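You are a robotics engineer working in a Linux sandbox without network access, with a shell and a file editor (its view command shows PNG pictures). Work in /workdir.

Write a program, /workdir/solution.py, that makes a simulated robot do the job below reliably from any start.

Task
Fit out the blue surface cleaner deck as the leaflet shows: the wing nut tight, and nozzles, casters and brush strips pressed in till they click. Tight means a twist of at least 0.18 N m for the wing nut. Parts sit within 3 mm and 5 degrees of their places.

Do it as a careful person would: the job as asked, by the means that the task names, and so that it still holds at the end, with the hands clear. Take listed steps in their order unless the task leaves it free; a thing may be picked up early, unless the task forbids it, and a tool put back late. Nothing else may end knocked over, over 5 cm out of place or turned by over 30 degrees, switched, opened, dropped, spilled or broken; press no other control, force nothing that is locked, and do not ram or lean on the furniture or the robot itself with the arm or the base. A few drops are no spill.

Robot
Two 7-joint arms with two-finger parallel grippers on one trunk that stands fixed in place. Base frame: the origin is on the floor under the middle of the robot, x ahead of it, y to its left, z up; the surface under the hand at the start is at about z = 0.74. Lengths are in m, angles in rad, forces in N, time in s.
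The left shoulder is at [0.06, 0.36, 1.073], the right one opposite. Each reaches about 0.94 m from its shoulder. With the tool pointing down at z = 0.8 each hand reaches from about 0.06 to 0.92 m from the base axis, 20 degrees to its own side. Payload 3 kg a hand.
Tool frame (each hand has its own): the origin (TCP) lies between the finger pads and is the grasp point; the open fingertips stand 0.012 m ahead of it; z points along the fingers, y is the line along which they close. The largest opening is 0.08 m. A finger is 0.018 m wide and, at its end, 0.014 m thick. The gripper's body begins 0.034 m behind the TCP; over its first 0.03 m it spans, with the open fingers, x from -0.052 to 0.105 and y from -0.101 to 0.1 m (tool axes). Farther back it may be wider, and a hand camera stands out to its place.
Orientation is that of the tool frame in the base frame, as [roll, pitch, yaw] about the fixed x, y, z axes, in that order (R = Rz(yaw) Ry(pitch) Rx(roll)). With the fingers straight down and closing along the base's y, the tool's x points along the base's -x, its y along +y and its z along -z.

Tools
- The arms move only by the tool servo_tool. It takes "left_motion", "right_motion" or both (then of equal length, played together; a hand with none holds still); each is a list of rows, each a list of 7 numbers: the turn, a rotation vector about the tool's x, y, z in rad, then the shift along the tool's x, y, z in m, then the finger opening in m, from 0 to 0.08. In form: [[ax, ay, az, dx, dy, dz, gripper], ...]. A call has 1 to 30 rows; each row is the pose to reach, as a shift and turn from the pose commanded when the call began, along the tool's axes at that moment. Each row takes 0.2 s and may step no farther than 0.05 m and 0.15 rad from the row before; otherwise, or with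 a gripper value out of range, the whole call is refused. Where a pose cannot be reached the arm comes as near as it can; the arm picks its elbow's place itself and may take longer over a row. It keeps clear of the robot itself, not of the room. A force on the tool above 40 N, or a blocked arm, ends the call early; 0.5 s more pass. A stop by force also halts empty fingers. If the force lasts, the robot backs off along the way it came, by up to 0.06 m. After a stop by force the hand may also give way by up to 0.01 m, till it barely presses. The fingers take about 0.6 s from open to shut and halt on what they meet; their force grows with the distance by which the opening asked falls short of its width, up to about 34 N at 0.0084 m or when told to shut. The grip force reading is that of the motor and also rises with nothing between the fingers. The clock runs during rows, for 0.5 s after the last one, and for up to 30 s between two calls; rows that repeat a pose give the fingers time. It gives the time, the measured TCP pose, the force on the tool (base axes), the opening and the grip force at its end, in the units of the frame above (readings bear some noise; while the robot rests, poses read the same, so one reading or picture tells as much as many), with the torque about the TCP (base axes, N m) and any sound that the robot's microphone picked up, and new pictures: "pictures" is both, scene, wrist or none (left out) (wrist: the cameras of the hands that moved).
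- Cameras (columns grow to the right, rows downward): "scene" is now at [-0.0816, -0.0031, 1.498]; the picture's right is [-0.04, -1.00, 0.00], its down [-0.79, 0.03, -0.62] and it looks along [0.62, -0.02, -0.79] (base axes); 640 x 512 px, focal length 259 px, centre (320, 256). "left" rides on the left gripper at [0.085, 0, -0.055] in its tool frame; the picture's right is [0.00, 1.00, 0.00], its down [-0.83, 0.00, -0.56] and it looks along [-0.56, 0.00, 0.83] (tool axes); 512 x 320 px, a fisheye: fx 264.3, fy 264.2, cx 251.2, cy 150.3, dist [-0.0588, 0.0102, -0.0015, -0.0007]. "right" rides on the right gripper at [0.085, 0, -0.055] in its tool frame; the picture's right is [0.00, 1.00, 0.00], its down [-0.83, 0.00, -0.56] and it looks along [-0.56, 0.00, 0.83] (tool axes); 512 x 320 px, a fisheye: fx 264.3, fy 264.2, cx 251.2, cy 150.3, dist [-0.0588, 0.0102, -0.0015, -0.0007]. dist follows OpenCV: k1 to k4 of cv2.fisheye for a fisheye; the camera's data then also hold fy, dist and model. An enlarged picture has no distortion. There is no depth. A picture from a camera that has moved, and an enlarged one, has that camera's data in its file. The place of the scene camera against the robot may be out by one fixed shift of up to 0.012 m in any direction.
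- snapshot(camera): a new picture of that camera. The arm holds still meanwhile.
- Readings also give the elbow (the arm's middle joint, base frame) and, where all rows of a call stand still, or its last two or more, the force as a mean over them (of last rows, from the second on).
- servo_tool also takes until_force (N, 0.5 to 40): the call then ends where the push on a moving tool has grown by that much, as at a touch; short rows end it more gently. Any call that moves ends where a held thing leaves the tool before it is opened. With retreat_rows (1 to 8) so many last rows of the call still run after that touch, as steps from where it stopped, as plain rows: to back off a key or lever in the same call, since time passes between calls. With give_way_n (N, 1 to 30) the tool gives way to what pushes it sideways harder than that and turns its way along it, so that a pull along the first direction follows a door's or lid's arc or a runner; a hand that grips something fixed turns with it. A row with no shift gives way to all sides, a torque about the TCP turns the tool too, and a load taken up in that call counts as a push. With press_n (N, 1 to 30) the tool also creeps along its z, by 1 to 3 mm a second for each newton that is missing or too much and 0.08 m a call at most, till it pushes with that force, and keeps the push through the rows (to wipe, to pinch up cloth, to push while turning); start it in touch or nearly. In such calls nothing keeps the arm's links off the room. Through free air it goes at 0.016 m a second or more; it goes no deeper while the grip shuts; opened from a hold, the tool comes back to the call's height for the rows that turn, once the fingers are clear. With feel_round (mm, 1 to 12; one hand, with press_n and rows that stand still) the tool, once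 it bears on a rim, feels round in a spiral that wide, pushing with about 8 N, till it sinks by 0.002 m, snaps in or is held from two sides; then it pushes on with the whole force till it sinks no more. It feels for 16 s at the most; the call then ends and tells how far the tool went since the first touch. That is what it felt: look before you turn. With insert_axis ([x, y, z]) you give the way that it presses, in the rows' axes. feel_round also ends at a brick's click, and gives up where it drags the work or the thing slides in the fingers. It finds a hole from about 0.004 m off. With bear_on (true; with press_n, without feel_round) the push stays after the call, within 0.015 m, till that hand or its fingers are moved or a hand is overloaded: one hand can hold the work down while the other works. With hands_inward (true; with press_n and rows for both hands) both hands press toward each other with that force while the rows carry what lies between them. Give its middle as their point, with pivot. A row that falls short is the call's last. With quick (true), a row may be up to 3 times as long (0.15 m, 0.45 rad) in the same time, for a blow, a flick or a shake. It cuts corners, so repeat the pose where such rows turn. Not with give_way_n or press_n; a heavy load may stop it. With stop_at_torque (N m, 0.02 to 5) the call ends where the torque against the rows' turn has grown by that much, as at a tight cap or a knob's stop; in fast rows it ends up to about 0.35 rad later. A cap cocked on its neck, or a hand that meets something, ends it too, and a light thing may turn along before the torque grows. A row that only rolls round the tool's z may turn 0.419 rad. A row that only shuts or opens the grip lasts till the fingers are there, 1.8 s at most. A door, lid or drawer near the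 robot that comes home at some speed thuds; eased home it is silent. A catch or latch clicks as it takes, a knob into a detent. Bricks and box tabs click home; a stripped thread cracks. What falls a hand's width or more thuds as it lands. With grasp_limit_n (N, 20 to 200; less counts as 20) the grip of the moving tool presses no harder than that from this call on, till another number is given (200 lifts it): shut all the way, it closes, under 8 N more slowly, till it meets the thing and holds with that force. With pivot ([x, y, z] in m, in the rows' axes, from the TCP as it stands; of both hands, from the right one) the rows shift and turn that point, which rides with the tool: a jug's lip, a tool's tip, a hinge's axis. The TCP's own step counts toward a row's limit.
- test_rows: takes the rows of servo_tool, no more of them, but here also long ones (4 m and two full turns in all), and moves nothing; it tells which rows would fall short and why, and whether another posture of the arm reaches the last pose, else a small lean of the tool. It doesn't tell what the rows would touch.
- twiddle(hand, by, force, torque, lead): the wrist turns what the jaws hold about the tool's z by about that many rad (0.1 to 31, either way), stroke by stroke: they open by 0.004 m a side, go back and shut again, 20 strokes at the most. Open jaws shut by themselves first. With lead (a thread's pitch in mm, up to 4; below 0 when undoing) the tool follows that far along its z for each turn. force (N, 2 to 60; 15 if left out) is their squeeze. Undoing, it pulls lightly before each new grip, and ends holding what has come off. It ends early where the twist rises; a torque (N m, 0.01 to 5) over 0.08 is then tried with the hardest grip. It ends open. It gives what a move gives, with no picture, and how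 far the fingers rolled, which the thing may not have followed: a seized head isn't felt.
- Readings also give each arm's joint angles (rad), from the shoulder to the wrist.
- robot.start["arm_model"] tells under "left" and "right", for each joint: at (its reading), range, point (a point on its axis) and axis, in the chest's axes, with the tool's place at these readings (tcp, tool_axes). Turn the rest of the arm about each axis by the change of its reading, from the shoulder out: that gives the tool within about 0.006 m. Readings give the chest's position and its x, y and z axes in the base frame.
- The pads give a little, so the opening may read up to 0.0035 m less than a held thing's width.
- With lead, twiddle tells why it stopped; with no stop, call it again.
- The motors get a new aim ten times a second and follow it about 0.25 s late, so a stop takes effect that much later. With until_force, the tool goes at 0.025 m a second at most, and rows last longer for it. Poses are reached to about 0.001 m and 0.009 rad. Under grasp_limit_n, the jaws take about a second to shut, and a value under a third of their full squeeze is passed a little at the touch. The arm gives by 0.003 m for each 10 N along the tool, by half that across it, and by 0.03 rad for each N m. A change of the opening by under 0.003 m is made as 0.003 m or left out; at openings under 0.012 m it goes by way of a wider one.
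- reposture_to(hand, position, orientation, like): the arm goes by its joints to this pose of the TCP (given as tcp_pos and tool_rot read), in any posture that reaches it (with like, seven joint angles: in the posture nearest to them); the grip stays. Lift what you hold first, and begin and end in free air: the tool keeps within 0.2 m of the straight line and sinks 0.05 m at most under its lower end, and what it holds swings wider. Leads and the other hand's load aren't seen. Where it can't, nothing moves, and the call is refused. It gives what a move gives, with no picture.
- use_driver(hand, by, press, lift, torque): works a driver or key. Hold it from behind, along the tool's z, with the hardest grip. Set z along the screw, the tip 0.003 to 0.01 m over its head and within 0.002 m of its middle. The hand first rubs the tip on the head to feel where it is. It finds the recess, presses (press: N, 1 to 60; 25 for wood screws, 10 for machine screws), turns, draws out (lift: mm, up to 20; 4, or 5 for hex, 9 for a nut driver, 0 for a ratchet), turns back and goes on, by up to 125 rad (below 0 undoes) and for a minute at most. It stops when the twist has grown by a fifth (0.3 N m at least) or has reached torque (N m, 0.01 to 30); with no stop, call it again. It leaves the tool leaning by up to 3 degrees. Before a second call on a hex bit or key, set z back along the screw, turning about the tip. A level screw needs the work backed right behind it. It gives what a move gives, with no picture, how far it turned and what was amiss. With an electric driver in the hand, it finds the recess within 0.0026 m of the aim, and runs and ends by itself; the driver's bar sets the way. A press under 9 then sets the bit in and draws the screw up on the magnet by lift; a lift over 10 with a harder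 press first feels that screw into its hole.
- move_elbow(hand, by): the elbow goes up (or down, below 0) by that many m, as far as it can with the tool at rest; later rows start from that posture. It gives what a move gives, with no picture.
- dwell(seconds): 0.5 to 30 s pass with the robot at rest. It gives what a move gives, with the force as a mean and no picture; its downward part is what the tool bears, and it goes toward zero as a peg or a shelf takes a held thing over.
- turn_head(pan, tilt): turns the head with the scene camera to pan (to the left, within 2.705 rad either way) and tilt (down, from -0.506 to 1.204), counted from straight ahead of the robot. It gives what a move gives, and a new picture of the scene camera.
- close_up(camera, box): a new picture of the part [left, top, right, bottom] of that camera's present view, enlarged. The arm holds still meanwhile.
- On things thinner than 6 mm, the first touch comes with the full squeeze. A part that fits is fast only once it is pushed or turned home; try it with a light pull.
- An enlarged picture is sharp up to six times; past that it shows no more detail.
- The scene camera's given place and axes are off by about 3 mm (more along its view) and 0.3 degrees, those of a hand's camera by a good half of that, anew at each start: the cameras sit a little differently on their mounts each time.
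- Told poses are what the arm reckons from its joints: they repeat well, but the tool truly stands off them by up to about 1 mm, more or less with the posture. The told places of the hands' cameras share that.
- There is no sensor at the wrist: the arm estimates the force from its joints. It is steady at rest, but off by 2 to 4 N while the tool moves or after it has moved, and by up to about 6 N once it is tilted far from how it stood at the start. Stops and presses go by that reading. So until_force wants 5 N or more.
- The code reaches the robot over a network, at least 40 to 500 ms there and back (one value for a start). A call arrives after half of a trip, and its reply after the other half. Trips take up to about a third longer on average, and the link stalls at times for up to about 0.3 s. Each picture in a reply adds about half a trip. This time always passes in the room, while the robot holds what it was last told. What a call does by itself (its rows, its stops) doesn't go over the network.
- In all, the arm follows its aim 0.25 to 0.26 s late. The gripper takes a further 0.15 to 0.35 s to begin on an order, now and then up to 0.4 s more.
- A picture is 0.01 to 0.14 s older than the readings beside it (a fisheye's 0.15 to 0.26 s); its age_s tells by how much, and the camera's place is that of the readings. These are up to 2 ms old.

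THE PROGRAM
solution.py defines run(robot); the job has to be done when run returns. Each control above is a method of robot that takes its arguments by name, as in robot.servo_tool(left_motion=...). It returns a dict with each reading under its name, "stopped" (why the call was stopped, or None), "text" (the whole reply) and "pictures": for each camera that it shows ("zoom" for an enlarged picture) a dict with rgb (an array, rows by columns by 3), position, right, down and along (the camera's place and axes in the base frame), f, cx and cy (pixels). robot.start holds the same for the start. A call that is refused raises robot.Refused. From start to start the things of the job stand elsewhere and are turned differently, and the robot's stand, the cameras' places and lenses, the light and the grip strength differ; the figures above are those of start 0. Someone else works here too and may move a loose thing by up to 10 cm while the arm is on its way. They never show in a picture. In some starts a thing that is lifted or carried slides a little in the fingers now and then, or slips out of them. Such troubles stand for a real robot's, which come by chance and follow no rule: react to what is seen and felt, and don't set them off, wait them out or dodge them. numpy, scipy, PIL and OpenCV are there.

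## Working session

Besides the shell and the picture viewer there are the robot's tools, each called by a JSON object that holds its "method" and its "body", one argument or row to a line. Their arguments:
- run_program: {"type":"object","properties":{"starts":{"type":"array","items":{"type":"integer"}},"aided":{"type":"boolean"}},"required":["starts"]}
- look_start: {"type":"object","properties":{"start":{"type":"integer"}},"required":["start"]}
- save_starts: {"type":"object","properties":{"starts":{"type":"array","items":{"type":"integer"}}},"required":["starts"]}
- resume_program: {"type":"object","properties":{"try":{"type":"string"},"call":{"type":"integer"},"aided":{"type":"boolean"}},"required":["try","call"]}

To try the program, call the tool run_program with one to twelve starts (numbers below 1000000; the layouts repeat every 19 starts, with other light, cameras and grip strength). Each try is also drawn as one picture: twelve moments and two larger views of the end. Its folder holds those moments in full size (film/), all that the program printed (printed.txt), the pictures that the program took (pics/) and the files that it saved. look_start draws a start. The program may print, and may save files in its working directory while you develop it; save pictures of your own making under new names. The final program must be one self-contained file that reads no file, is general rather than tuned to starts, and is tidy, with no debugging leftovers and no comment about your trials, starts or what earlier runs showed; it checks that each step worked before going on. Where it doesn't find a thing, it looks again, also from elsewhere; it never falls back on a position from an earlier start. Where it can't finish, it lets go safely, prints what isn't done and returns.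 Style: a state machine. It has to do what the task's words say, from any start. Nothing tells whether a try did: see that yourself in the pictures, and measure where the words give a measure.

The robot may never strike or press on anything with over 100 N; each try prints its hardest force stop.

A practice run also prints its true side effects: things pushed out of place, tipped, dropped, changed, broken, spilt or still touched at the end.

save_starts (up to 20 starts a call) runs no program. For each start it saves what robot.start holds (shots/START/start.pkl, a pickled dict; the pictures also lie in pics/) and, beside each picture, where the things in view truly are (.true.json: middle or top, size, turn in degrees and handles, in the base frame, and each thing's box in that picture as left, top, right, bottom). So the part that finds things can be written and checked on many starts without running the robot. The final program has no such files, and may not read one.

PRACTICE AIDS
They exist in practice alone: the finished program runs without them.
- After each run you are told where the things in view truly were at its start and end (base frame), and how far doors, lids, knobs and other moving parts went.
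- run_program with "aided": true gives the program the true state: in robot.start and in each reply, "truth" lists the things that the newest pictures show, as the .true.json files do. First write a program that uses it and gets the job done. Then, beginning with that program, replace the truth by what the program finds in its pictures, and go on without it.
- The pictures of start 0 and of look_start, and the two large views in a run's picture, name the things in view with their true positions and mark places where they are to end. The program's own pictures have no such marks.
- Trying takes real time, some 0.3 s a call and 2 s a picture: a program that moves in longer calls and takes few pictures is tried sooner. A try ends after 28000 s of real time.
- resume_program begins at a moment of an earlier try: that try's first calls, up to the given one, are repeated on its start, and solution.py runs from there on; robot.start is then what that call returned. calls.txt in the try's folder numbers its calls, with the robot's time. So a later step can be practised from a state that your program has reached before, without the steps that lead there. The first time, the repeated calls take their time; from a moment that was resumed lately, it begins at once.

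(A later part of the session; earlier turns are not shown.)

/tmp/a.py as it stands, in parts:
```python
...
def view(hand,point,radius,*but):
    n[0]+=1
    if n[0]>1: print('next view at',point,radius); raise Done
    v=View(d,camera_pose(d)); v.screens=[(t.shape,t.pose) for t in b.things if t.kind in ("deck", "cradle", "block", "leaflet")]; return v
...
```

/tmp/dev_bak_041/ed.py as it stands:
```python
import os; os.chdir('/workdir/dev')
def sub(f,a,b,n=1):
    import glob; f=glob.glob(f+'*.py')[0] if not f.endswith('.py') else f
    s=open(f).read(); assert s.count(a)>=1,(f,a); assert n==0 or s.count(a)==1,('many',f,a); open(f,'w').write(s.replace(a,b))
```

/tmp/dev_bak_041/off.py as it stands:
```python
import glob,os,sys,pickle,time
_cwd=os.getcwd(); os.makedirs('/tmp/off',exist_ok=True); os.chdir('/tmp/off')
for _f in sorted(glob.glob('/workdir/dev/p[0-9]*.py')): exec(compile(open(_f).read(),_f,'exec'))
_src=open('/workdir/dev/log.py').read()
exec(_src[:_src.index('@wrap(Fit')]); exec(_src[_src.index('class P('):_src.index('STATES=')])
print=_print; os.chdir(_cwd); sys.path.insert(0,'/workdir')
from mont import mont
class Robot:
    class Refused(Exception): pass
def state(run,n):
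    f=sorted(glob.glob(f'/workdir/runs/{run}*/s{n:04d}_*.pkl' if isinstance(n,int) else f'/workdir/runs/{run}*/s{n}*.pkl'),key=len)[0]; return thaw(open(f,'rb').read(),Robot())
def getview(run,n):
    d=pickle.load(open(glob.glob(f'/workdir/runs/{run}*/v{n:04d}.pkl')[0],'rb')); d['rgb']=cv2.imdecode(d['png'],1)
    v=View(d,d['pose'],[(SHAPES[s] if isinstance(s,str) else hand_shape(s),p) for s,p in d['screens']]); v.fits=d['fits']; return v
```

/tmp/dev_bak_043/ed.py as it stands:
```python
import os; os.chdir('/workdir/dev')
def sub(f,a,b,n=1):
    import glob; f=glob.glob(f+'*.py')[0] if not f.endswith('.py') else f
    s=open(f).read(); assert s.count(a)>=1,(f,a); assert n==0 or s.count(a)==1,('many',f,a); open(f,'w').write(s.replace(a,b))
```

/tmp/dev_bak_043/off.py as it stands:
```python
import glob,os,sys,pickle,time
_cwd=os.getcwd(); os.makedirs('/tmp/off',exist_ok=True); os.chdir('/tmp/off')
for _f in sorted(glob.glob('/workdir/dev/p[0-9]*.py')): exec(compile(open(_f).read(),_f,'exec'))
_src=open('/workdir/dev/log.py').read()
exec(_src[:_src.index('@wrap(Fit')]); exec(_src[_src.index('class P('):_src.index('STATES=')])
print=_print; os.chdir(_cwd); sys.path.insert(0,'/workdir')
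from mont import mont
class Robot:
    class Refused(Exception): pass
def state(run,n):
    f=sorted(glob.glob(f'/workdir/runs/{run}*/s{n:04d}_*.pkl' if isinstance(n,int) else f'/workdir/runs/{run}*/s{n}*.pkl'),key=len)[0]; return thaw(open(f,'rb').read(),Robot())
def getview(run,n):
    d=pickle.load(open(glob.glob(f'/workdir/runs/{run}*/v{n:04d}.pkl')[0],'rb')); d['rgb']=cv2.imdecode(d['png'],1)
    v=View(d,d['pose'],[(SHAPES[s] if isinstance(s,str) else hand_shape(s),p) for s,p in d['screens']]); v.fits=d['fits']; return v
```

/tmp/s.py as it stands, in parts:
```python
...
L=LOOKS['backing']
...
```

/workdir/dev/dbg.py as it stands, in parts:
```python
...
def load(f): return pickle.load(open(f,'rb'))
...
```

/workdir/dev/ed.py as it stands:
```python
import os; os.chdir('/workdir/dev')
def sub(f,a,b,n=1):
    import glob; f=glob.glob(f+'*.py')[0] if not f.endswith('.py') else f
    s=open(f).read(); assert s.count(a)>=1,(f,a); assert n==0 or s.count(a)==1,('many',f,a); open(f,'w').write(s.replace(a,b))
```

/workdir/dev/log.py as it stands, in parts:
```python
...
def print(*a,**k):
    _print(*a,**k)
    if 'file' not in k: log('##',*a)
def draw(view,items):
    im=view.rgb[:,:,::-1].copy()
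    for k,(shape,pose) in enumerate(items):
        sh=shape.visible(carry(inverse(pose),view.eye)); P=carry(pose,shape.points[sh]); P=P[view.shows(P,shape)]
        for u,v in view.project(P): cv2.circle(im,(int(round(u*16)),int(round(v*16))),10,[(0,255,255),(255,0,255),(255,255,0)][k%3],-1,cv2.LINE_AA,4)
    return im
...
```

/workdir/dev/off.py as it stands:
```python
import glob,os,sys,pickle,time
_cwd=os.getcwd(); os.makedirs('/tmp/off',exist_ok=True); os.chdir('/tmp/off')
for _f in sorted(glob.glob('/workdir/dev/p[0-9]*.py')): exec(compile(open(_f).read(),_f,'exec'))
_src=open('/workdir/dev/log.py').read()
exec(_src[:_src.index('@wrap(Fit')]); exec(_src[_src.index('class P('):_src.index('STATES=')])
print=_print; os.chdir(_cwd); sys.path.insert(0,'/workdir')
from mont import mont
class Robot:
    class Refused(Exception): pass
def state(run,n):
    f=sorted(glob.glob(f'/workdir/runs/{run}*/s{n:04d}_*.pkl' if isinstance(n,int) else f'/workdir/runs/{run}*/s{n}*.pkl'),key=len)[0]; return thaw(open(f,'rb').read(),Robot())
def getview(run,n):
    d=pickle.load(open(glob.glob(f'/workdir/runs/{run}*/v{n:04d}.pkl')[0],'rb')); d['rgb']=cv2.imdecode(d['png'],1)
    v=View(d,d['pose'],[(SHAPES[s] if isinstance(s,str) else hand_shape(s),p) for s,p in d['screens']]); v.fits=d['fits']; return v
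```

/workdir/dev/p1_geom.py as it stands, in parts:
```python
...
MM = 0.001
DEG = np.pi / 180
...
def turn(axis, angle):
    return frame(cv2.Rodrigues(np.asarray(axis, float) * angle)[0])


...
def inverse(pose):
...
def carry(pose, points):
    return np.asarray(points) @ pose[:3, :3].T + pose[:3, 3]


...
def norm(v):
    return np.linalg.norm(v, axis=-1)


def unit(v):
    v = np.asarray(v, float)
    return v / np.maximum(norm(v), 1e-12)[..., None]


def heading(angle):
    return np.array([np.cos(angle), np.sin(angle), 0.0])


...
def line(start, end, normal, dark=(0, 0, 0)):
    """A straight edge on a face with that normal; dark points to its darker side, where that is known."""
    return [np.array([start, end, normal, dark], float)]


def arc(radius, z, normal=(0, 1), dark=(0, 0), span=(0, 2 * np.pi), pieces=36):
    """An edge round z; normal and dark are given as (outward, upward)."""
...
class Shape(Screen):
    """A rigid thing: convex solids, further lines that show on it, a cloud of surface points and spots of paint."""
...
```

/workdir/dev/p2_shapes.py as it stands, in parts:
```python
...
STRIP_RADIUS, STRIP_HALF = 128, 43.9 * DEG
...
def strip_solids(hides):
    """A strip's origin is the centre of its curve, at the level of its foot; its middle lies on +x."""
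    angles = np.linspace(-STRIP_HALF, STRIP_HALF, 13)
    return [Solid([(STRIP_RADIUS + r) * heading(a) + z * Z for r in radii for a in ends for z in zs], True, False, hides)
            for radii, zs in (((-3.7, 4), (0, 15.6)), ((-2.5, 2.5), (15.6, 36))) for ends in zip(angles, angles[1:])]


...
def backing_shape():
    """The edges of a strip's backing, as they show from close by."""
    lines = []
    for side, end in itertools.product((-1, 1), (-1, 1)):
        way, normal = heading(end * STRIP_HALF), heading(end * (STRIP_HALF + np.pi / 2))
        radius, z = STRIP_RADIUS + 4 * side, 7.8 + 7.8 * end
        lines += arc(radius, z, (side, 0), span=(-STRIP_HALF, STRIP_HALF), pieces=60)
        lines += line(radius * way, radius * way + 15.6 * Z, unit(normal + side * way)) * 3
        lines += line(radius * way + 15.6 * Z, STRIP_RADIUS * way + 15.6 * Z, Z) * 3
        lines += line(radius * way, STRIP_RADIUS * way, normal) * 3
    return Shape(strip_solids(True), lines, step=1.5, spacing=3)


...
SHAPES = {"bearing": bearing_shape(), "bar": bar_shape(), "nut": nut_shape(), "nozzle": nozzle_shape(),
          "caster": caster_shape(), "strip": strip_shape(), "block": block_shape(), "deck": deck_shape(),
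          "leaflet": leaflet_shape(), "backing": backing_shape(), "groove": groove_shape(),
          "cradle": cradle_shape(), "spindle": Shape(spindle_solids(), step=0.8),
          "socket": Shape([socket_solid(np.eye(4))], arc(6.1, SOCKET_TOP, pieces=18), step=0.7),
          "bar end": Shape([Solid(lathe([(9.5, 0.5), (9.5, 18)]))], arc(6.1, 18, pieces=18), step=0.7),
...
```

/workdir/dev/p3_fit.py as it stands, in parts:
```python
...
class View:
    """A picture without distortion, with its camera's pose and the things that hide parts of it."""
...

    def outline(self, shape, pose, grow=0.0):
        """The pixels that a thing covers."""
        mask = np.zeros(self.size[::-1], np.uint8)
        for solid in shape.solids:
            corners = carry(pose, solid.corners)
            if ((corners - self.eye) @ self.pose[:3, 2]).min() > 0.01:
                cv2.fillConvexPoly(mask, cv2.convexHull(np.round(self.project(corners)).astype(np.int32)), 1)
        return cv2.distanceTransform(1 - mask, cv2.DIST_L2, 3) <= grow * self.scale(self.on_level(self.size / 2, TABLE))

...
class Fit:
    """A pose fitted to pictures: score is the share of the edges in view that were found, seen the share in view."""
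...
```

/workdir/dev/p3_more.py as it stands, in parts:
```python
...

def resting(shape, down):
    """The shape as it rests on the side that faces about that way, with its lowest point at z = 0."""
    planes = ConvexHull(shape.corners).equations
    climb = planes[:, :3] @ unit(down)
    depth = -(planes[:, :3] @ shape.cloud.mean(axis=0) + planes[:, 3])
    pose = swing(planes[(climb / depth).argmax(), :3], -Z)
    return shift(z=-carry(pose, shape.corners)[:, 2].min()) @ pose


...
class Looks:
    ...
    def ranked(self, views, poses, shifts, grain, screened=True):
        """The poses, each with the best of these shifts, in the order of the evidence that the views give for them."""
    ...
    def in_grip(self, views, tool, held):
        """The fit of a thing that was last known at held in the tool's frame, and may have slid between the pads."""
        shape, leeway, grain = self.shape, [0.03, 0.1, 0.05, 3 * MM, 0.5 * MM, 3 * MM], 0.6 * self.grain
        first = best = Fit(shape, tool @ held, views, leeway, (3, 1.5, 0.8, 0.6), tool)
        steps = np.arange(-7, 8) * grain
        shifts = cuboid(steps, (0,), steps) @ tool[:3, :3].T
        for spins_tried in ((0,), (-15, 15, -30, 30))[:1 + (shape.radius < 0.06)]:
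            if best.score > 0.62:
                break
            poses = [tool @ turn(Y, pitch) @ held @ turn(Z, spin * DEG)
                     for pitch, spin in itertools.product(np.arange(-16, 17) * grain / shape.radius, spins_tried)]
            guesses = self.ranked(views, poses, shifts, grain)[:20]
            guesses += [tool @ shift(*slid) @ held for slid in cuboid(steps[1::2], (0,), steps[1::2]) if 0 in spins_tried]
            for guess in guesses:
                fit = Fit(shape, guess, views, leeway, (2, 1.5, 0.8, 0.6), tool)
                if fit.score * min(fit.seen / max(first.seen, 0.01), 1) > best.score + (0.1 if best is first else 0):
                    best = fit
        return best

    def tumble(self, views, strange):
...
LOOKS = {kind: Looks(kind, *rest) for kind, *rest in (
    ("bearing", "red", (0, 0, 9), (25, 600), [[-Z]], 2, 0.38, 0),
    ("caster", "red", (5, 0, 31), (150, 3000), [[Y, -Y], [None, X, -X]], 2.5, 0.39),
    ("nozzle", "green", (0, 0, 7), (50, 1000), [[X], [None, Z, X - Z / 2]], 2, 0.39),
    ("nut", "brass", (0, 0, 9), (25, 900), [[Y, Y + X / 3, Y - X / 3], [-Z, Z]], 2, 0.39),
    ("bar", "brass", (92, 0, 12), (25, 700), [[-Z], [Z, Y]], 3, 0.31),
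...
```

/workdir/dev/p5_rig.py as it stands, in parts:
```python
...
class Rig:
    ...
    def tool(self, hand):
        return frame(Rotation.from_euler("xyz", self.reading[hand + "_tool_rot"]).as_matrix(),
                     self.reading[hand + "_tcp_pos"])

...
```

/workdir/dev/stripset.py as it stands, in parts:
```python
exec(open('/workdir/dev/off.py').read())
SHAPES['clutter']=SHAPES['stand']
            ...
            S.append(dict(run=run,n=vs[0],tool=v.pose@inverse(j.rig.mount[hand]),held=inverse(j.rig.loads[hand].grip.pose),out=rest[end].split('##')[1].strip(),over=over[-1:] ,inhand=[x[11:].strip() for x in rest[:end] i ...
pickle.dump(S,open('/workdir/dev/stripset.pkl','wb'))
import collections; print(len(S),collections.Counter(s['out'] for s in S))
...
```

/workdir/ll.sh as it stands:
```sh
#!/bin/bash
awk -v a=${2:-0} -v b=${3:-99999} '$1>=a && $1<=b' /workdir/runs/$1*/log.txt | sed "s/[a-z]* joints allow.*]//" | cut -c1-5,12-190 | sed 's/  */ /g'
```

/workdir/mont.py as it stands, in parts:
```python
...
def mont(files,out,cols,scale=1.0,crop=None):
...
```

View /workdir/v/a.png

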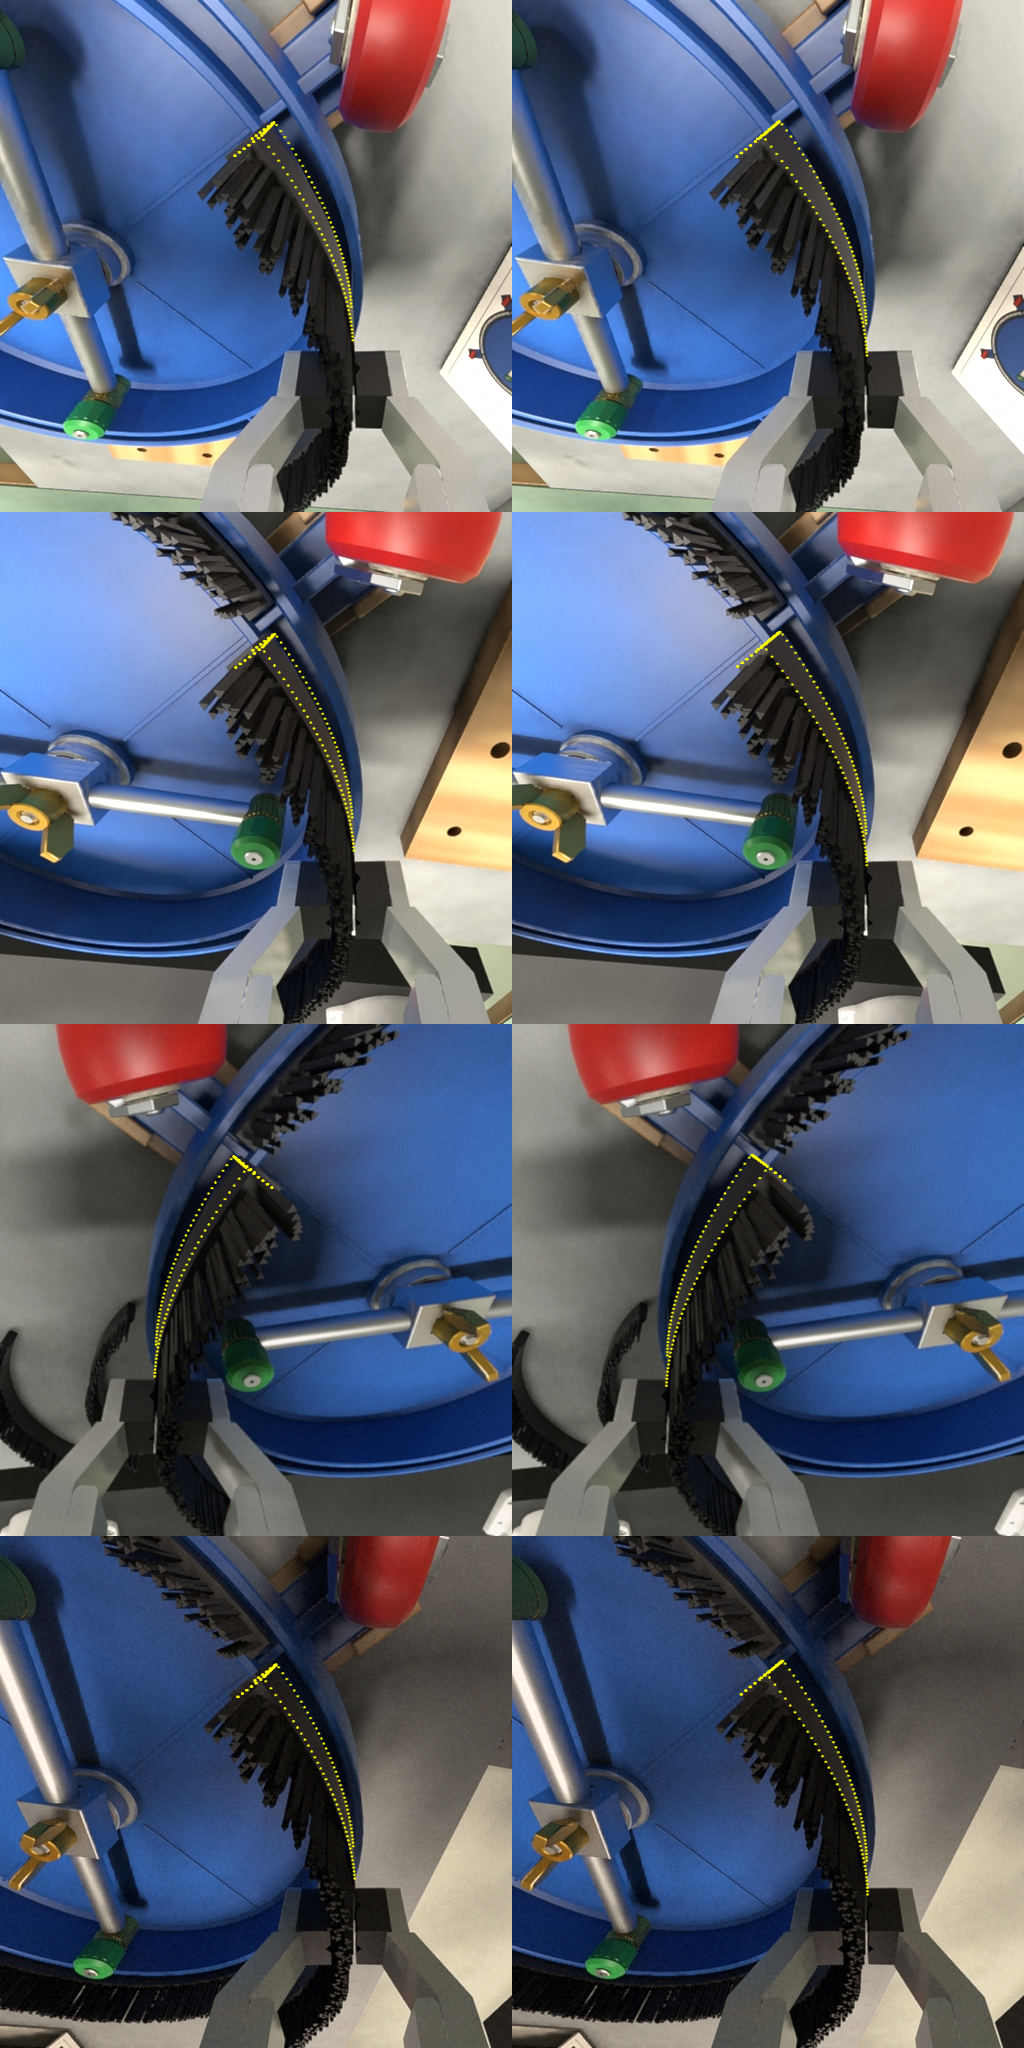

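```bash
cd /workdir; cat > /tmp/w2.py <<'EOF'
__name__='x'
exec(open('/tmp/s.py').read())
np.set_printoptions(precision=2,suppress=True)
R=pickle.load(open('/tmp/R.pkl','rb'))
def dev(h,h0):
    g,g0=inverse(h),inverse(h0)
    side=np.sign(g0[1,0])
    along=(np.arctan2(g[1,3],g[0,3])-np.arctan2(g0[1,3],g0[0,3]))*128*side
    pitch=(np.arcsin(g[2,0])-np.arcsin(g0[2,0]))/DEG
    return np.array([along,(g[2,3]-g0[2,3])/MM,pitch])
def backing(top,half,wide,ins):
    lines = []
    for side, end in itertools.product((-1, 1), (-1, 1)):
        way, normal = heading(end * half), heading(end * (half + np.pi / 2))
        radius, z = STRIP_RADIUS + wide * side, top/2 + top/2 * end
        lines += arc(radius-ins*side*(end>0), z, (side, 0), span=(-half, half), pieces=60)
        lines += line(radius * way, radius * way + top * Z, unit(normal + side * way)) * 3
        lines += line(radius * way + top * Z, STRIP_RADIUS * way + top * Z, Z) * 3
        lines += line(radius * way, STRIP_RADIUS * way, normal) * 3
    return Shape(strip_solids(True), lines, step=1.5, spacing=3)
cases=[]
for s,r in zip(S,R):
    if s['out']!='strip fitted' or s['n'] in (573,596,679) and s['run'][:3]=='050': continue
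    h0=s['held']; seen0=r[0][1]
    b=max(r,key=lambda x:x[0]*min(x[1]/seen0,1)-0.008*(np.abs(dev(x[2],h0))@[1,1.5,1]))
    v=getview(s['run'],s['n']); v.screens=[x for x in v.screens if x[0] is not L.shape]
    cases.append((s,v,b[2]))
for top,half,wide,ins in [(15.6,43.9,4,0),(16,43.9,4,0),(17,43.9,4,0),(18,43.9,4,0),(16,44.3,4,0),(17,44.3,4,0),(16,43.9,4.5,0),(17,44.3,4.5,0),(17,43.5,4,0)]:
    sh=backing(top,half*DEG,wide,ins); D=[]
    for s,v,b in cases:
        f=max((Fit(sh,s['tool']@g,[v],[0.03,0.1,0.05,3*MM,.5*MM,3*MM],(2,1,.8,.6),s['tool']) for g in (b,s['held'])),key=lambda f:f.score)
        D.append([*dev(inverse(s['tool'])@f.pose,s['held']),f.score])
    D=np.array(D); print(top,half,wide,ins,'mean',D.mean(0),'sd',D.std(0))
EOF
python /tmp/w2.py
```

```text
15.6 43.9 4 0 mean [-0.8  -1.52 -0.01  0.89] sd [1.03 1.05 0.69 0.05]
16 43.9 4 0 mean [-0.85 -1.24  0.23  0.9 ] sd [1.04 1.12 0.7  0.05]
17 43.9 4 0 mean [-0.93 -0.51  0.76  0.9 ] sd [1.04 1.04 0.77 0.04]
18 43.9 4 0 mean [-0.96  0.14  1.1   0.87] sd [1.03 1.03 0.75 0.09]
16 44.3 4 0 mean [-0.2  -1.04  0.26  0.84] sd [1.08 0.86 0.69 0.09]
17 44.3 4 0 mean [-0.3  -0.23  0.87  0.85] sd [1.12 0.75 0.72 0.07]
16 43.9 4.5 0 mean [-0.56 -1.11  0.27  0.88] sd [1.04 1.2  0.74 0.08]
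17 44.3 4.5 0 mean [-0.25 -0.16  1.15  0.83] sd [1.12 0.96 0.7  0.09]
17 43.5 4 0 mean [-0.67 -0.6   0.88  0.84] sd [1.25 1.01 0.66 0.08]
```

```bash
cd /workdir/dev; cp -r /workdir/dev /tmp/dev_bak_050; cat > /tmp/e.py <<'EOF'
from ed import *
sub('p2','''        radius, z = STRIP_RADIUS + 4 * side, 7.8 + 7.8 * end
        lines += arc(radius, z, (side, 0), span=(-STRIP_HALF, STRIP_HALF), pieces=60)
        lines += line(radius * way, radius * way + 15.6 * Z, unit(normal + side * way)) * 3
        lines += line(radius * way + 15.6 * Z, STRIP_RADIUS * way + 15.6 * Z, Z) * 3
''','''        radius, top = STRIP_RADIUS + 4 * side, 16.4 * Z
        lines += arc(radius, top[2] * (end > 0), (side, 0), span=(-STRIP_HALF, STRIP_HALF), pieces=60)
        lines += line(radius * way, radius * way + top, unit(normal + side * way)) * 3
        lines += line(radius * way + top, STRIP_RADIUS * way + top, Z) * 3
''')
sub('p3_fit','''    def outline(self, shape, pose, grow=0.0):''','''    def without_blue(self):
        """The view with all that is blue painted over in plain grey."""
        red, _, blue = cv2.split(cv2.GaussianBlur(self.rgb.astype(np.float32), (0, 0), 1))
        cover = np.clip(((blue - red) / (blue + red + 20) - 0.12) / 0.18, 0, 1)[..., None]
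        cx, cy = self.middle + 0.5
        return View({"rgb": self.rgb * (1 - cover) + 130 * cover, "f": self.f, "cx": cx, "cy": cy}, self.pose, self.screens)

    def outline(self, shape, pose, grow=0.0):''')
sub('p3_more','''        shape, leeway, grain = self.shape, [0.03, 0.1, 0.05, 3 * MM, 0.5 * MM, 3 * MM], 0.6 * self.grain
        first = best = Fit(shape, tool @ held, views, leeway, (3, 1.5, 0.8, 0.6), tool)
''','''        shape, grain = self.shape, 0.6 * self.grain
        first = best = Fit(shape, tool @ held, views, GRIP_LEEWAY, (3, 1.5, 0.8, 0.6), tool)
''')
sub('p3_more','''        for spins_tried in ((0,), (-15, 15, -30, 30))[:1 + (shape.radius < 0.06)]:''','''        for spins_tried in ((0,), (-15, 15, -30, 30))[:1 + (shape.radius < 0.06)]:''')
sub('p3_more','''                fit = Fit(shape, guess, views, leeway, (2, 1.5, 0.8, 0.6), tool)
                if fit.score * min(fit.seen / max(first.seen, 0.01), 1) > best.score + (0.1 if best is first else 0):
                    best = fit
        return best
''','''                fit = Fit(shape, guess, views, GRIP_LEEWAY, (2, 1.5, 0.8, 0.6), tool)
                if fit.score * min(fit.seen / max(first.seen, 0.01), 1) > best.score + (0.1 if best is first else 0):
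                    best = fit
        return best

    def curve_in_grip(self, views, tool, held):
        """The same for a strip, which slides along its curve.  The deck's rim has that curve too, and is painted over."""
        shape, grain, plain = self.shape, 0.6 * self.grain, [view.without_blue() for view in views]
        poses = [tool @ turn(Y, pitch * grain / shape.radius) @ held @ turn(Z, along * grain / (STRIP_RADIUS * MM))
                 for pitch, along in itertools.product(range(-16, 17), range(-15, 16))]
        guesses = [tool @ held] + self.ranked(plain, poses, np.arange(-7, 8)[:, None] * grain * tool[:3, 2], grain)[:25]
        fits = [Fit(shape, guess, plain, GRIP_LEEWAY, (2, 1.5, 0.8, 0.6), tool) for guess in guesses]
        best = max(fits, key=lambda fit: fit.score * min(fit.seen / max(fits[0].seen, 0.01), 1)
                   - 10 * norm(carry(fit.pose, shape.corners) - carry(tool @ held, shape.corners)).mean())
        return Fit(shape, best.pose, views, GRIP_LEEWAY, (1, 0.8, 0.6), tool)
''')
sub('p3_more','''def resting(shape, down):''','''GRIP_LEEWAY = [0.03, 0.1, 0.05, 3 * MM, 0.5 * MM, 3 * MM]


def resting(shape, down):''')
EOF
python - < /tmp/e.py; cat > /tmp/w3.py <<'EOF'
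exec(open('/workdir/dev/off.py').read())
SHAPES['clutter']=SHAPES['stand']
np.set_printoptions(precision=1,suppress=True)
S=pickle.load(open('/workdir/dev/stripset.pkl','rb'))
def dev(h,h0):
    g,g0=inverse(h),inverse(h0)
    side=np.sign(g0[1,0])
    along=(np.arctan2(g[1,3],g[0,3])-np.arctan2(g0[1,3],g0[0,3]))*128*side
    pitch=(np.arcsin(g[2,0])-np.arcsin(g0[2,0]))/DEG
    return np.array([along,(g[2,3]-g0[2,3])/MM,pitch])
L=LOOKS['backing']; ims=[]
for s in S:
    v=getview(s['run'],s['n']); t0=time.time()
    f=L.curve_in_grip([v],s['tool'],s['held']); d=dev(inverse(s['tool'])@f.pose,s['held'])
    if s['out']!='strip fitted' or f.score<0.8 or np.abs(d).max()>2.5:
        print(s['run'][2:3]+s['run'][9:],s['n'],s['out'][-7:],f"{f.score:.2f} {f.seen:.2f}",d,'%.1fs'%(time.time()-t0))
        im=draw(v,[(L.shape,f.pose)]); cv2.putText(im,f"{s['run'][9:]} {s['n']} {f.score:.2f}",(5,25),0,.9,(0,255,0),2); ims.append(im[:420])
mont(ims,'/workdir/v/a.png',5,0.7)
EOF
python /tmp/w3.py
```

```text
71 651 go home 0.83 0.60 [0.3 0.9 0.9] 3.1s
312 680  fitted 0.72 0.56 [-1.7 -2.7 -2.3] 3.0s
312 746  fitted 0.80 0.55 [0.9 1.4 0.7] 2.9s
317 748  fitted 0.86 0.56 [-1.5 -2.8  0.5] 3.0s
926 573  fitted 0.92 0.53 [-1.2 -3.   0.2] 3.0s
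038 525 go home 0.71 0.50 [9.8 1.7 3.3] 3.1s
038 533 fingers 0.81 0.49 [11.8  2.5 13.4] 3.0s
038 535 fingers 0.82 0.44 [15.   0.3  7.9] 2.9s
038 537 go home 0.88 0.47 [10.5 -1.3  0.1] 2.9s
038 596  fitted 0.61 0.53 [ 1.1 -0.5  0.4] 3.0s
040 560 go home 0.84 0.55 [-4.9 -1.4 -4.5] 3.0s
040 570 fingers 0.71 0.70 [ -8.5   2.6 -12.2] 3.1s
040 572 fingers 0.40 0.56 [-0.5 -0.5 -0.8] 2.9s
042 643 fingers 0.40 0.82 [-3.9 -5.8 -4.3] 3.1s
042 645 go home 0.57 0.62 [0.8 1.9 0.5] 3.1s
042 679  fitted 0.57 0.63 [ 0.3 -1.1  0.6] 3.2s
044 563 fingers 0.56 0.65 [ 0.3 -1.   0.4] 2.9s
044 565 go home 0.85 0.63 [1.  2.6 0. ] 3.0s
044 621  fitted 0.94 0.53 [-2.8 -2.1 -0.1] 3.0s
044 705 fingers 0.48 0.59 [-8.2 -7.  -3.4] 3.0s
044 707 fingers 0.55 0.67 [-16.7  -2.   -4.1] 3.0s
```

View /workdir/v/a.png

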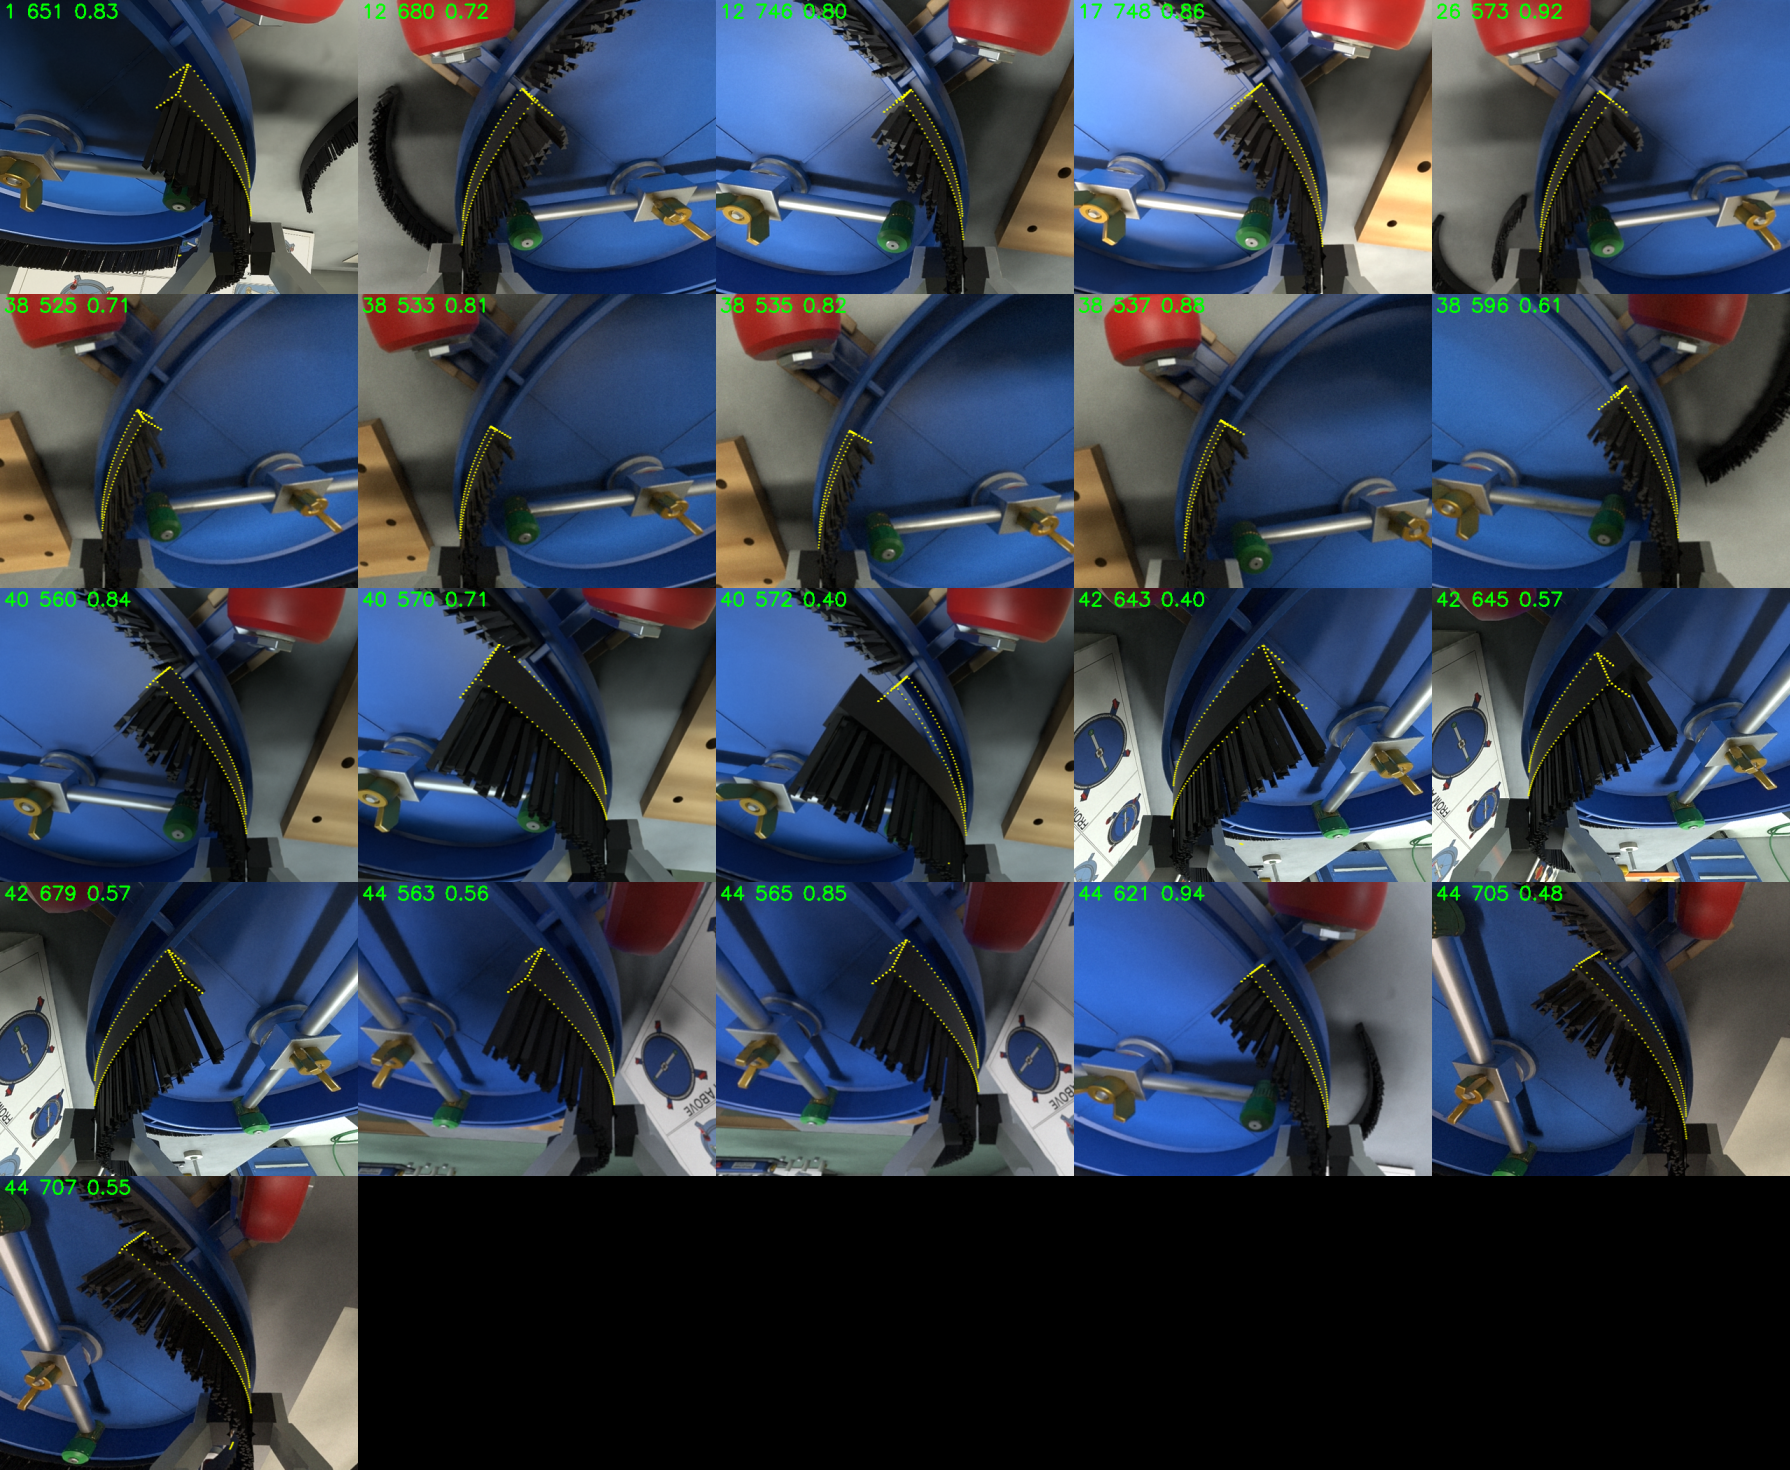

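```bash
cd /workdir; sed -i 's/^for top,half,wide,ins in .*/for top,half,wide,ins in [(15.6,43.9,4,0),(15.6,43.9,4,0.4),(15.6,43.9,4,0.8),(15.6,43.9,4,1.3),(16,43.9,4,0.4),(16,43.9,4,0.8),(16,44.05,4,0.8),(15.6,44.05,4.2,0.8)]:/; s/ or s\[.n.\] in (573,596,679) and s\[.run.\]\[:3\]==.050.: continue/ and s["n"] not in (643,563): continue/; s/print(top,half,wide,ins,.mean.,D.mean(0),.sd.,D.std(0))/print(top,half,wide,ins,"median",np.median(D,0),"sd",D.std(0),np.sort(D[:,3])[:6])/' /tmp/w2.py; python /tmp/w2.py
```

```text
15.6 43.9 4 0 median [-1.06 -1.64 -0.05  0.9 ] sd [3.44 1.08 0.65 0.06] [0.72 0.74 0.78 0.79 0.81 0.82]
15.6 43.9 4 0.4 median [-1.21 -1.29  0.48  0.91] sd [3.47 1.18 0.67 0.06] [0.7  0.7  0.75 0.79 0.85 0.85]
15.6 43.9 4 0.8 median [-1.02 -0.72 -0.01  0.72] sd [3.51 1.85 1.2  0.1 ] [0.49 0.57 0.61 0.63 0.64 0.65]
15.6 43.9 4 1.3 median [-0.86 -1.67 -0.23  0.7 ] sd [3.47 1.62 1.19 0.07] [0.45 0.46 0.61 0.61 0.64 0.64]
16 43.9 4 0.4 median [-1.26 -1.    0.72  0.9 ] sd [3.47 1.27 0.65 0.06] [0.67 0.71 0.75 0.81 0.84 0.85]
16 43.9 4 0.8 median [-0.9  -0.85  0.04  0.71] sd [3.45 1.62 1.06 0.08] [0.53 0.53 0.53 0.61 0.61 0.62]
16 44.05 4 0.8 median [-0.45 -0.63  0.18  0.72] sd [3.49 1.64 1.06 0.09] [0.52 0.54 0.57 0.59 0.63 0.63]
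15.6 44.05 4.2 0.8 median [-1.01 -0.57  1.14  0.87] sd [3.54 1.51 1.04 0.09] [0.5  0.66 0.69 0.7  0.73 0.75]
```

```bash
cd /workdir/dev; cp /tmp/dev_bak_050/p2_shapes.py .; python /tmp/w3.py
```

```text
71 651 go home 0.83 0.61 [ 0.1  0.3 -0.1] 2.9s
312 680  fitted 0.74 0.57 [-1.9 -4.4 -2.6] 3.1s
317 724  fitted 0.93 0.57 [-1.1 -2.9  0. ] 3.0s
317 748  fitted 0.83 0.56 [-1.3 -2.7  0.1] 3.0s
317 775  fitted 0.80 0.53 [ 0.2 -2.5 -0.4] 3.2s
926 573  fitted 0.89 0.54 [-1.1 -3.4  0. ] 3.1s
038 525 go home 0.75 0.50 [9.9 1.7 3. ] 3.2s
038 533 fingers 0.78 0.46 [11.7  2.7 13.6] 3.1s
038 535 fingers 0.81 0.44 [15.1  0.5  7.8] 3.0s
038 537 go home 0.85 0.47 [10.4 -3.1 -0.1] 3.1s
038 596  fitted 0.59 0.54 [ 1.1 -1.6 -0.5] 3.1s
038 643  fitted 0.78 0.55 [ 0.6 -0.2  0.4] 3.2s
040 560 go home 0.89 0.55 [-5.  -3.1 -4.9] 3.2s
040 570 fingers 0.87 0.70 [ -8.4   2.  -12.6] 3.3s
040 572 fingers 0.43 0.55 [-0.8  0.6 -1. ] 3.2s
042 643 fingers 0.39 0.82 [-3.5 -5.3 -4.7] 3.4s
042 645 go home 0.91 0.67 [-5.8  2.  -0.7] 3.3s
044 563 fingers 0.71 0.59 [-22.2  -2.   -0.2] 3.2s
044 565 go home 0.85 0.64 [ 0.9  2.  -0.7] 3.4s
044 621  fitted 0.95 0.54 [-2.7 -2.9 -0.6] 3.3s
044 705 fingers 0.61 0.58 [-8.1 -6.4 -2.1] 3.3s
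044 707 fingers 0.60 0.67 [-16.7  -2.6  -3.1] 3.4s
```

```bash
cd /workdir/dev; cat > /tmp/w4.py <<'EOF'
exec(open('/tmp/w3.py').read().split("L=LOOKS")[0])
L=LOOKS['backing']; ims=[]
for s in S:
    if (s['run'][9:],s['n']) not in (('44',563),('42',643),('44',705),('44',565)): continue
    v=getview(s['run'],s['n'])
    f=L.curve_in_grip([v],s['tool'],s['held'])
    p=v.without_blue(); p.rgb=np.uint8(p.rgb)
    v.rgb=np.uint8(np.clip(v.rgb*1.8,0,255))
    ims+=[draw(v,[(L.shape,s['tool']@s['held'])])[:450],draw(v,[(L.shape,f.pose)])[:450],p.rgb[:450,:,::-1].copy()]
mont(ims,'/workdir/v/a.png',3,1)
EOF
python /tmp/w4.py; cd ..; ./ll.sh 050_start44 555 580 | cut -c1-200
```

```text
 555 servo l dt 2.8 [0.7347, 0.398, 0.7914] F [-0.6, -0.8, 1.7] Tz 0.02 w 0.0241 j7 -2.847 
 556 servo l {'until_force': 10} dt 2.1 [0.7292, 0.3969, 0.7704] F [-1.3, -1.9, 2.2] Tz 0.12 w 0.0241 j7 -2.843 
 557 servo l dt 1.7 [0.7293, 0.3968, 0.7706] F [-1.0, -1.9, 2.7] Tz 0.1 w 0.0078 j7 -2.841 
 557 - strip [0.702 0.405 0.758]
 558 servo l dt 2.2 [0.7366, 0.4004, 0.8287] F [-1.7, -0.7, 0.0] Tz -0.17 w 0.0078 j7 -2.834 
 558 == route
 558 == seat strip left tilt 15 cost 1.2 at [0.79, 0.005, 0.84] spot [126.0, 24.0, 20.0] w 8 
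 559 servo l dt 3.5 [0.7374, 0.401, 0.9809] F [0.2, -1.6, 1.3] Tz 0.06 w 0.0078 j7 -2.819 
 560 repos l dt 2.5 [0.795, 0.2096, 0.9769] F [-0.5, -0.1, 0.2] Tz 0.02 w 0.0078 j7 -1.916 
 561 repos l dt 2.6 [0.7904, 0.0045, 0.9799] F [-0.3, 0.3, 0.5] Tz 0.04 w 0.0078 j7 -1.018 
 562 servo l dt 1.8 [0.7902, 0.0045, 0.8683] F [0.6, 0.8, -0.1] Tz -0.06 w 0.0078 j7 -1.049 
 563 in hand [ 0.3 0.2 -6.2] [ 0.2 -0.7 -0.7]
 563 view 563 backing 0.87/0.87/0.64 [ 0.776 -0.019 0.862]
 563 ## seat: the strip has slid in the fingers
 563 == recover
 563 == route
 563 == seat strip left tilt 14 cost 1.2 at [0.791, 0.003, 0.834] spot [126.0, 24.0, 20.0] w 8 
 564 servo l dt 4.2 [0.7901, 0.0035, 0.8642] F [-1.5, 0.7, -0.3] Tz 0.08 w 0.0078 j7 -1.059 
 565 in hand [-0.1 -0.1 1.6] [-0.8 0.5 -0. ]
 566 seat moved [ 0.7 -0.4 0. ]
 566 view 565 backing 0.83/0.83/0.64 [ 0.775 -0.02 0.856]
 566 view 566 groove 0.53/0.53/0.32 [ 0.666 -0.021 0.784]
 567 servo l dt 3.3 [0.7903, 0.0027, 0.8557] F [-1.0, 0.4, 0.6] Tz 0.12 w 0.0078 j7 -1.141 
 568 servo l {'until_force': 15} dt 4.2 [0.7907, 0.0038, 0.8399] F [-4.1, -0.5, 3.6] Tz -0.06 w 0.0078 j7 -1.059 
 568 over 4.7 [-0.5 -0.7] [-0.1 -0.2 0.4]
 569 servo l {'until_force': 7} dt 1.5 [0.7908, 0.0037, 0.84] F [-3.5, 0.9, 1.0] Tz -0.05 w 0.0078 j7 -1.056 stopped in row 3 (left hand): the force on the tool changed by as mu
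 569 over 4.8 [-0.4 -0.9] [ 0. -0.1 0.5]
 570 servo l {'press_n': 9} dt 2.2 [0.791, 0.0036, 0.8398] F [-5.3, 0.4, 8.7] Tz -0.1 w 0.0078 j7 -1.059 
 570 over 4.7 [-0.2 -0.9] [-0.2 -0.2 0.4]
 570 over 4.7 [-0.2 -0.9] [-0.2 -0.2 0.4]
 570 over 4.7 [-0.2 -0.9] [-0.2 -0.2 0.4]
 571 servo l {'until_force': 15} dt 2.0 [0.7918, 0.0043, 0.8548] F [-1.1, 1.3, -1.3] Tz -0.13 w 0.0078 j7 -1.049 
 571 ## seat: the strip did not go home
 571 == recover
 571 == route
 571 == seat strip left tilt 15 cost 1.2 at [0.791, 0.003, 0.835] spot [126.0, 24.0, 20.0] w 8 
 572 servo l dt 1.6 [0.7904, 0.0031, 0.8643] F [-0.8, 0.5, -1.0] Tz -0.04 w 0.0078 j7 -1.061 
 573 in hand [ 0.1 -0.2 0.8] [-0.2 0.2 0.3]
 574 seat moved [ 0.3 -0.1 0. ]
 574 view 573 backing 0.90/0.90/0.64 [ 0.775 -0.02 0.856]
 574 view 574 groove 0.58/0.58/0.34 [ 0.666 -0.02 0.784]
 575 servo l dt 3.3 [0.7902, 0.0024, 0.8581] F [-0.4, 0.2, -0.5] Tz 0.04 w 0.0078 j7 -1.145 
 576 servo l {'until_force': 15} dt 4.4 [0.7907, 0.0042, 0.8402] F [-0.1, -0.2, 3.3] Tz 0.14 w 0.0078 j7 -1.063 
 576 over 4.3 [-0.3 0.2] [ 0.1 -0.4 0.3]
 577 servo l {'until_force': 7} dt 1.8 [0.7909, 0.004, 0.8403] F [-0.4, 0.2, 1.4] Tz 0.07 w 0.0078 j7 -1.063 stopped in row 4 (left hand): the force on the tool changed by as mu
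 577 over 4.4 [-0.1 0.1] [ 0.1 -0.3 0.3]
 577 over 4.4 [-0.1 0.1] [ 0.1 -0.3 0.3]
 577 over 4.4 [-0.1 0.1] [ 0.1 -0.3 0.3]
 578 servo l {'press_n': 14} dt 2.2 [0.7912, 0.0035, 0.8399] F [-5.7, 2.4, 13.0] Tz -0.04 w 0.0078 j7 -1.066 
 579 servo l {'press_n': 19} dt 2.2 [0.7908, 0.0036, 0.8387] F [-9.5, 4.1, 19.2] Tz -0.05 w 0.0078 j7 -1.066 heard: snap
 579 over 2.8 [-0.2 -0. ] [-0.1 -0.5 0.1]
 580 servo l dt 2.6 [0.7907, 0.0036, 0.8387] F [0.5, 0.6, 0.6] Tz 0.06 w 0.0177 j7 -1.066 
```

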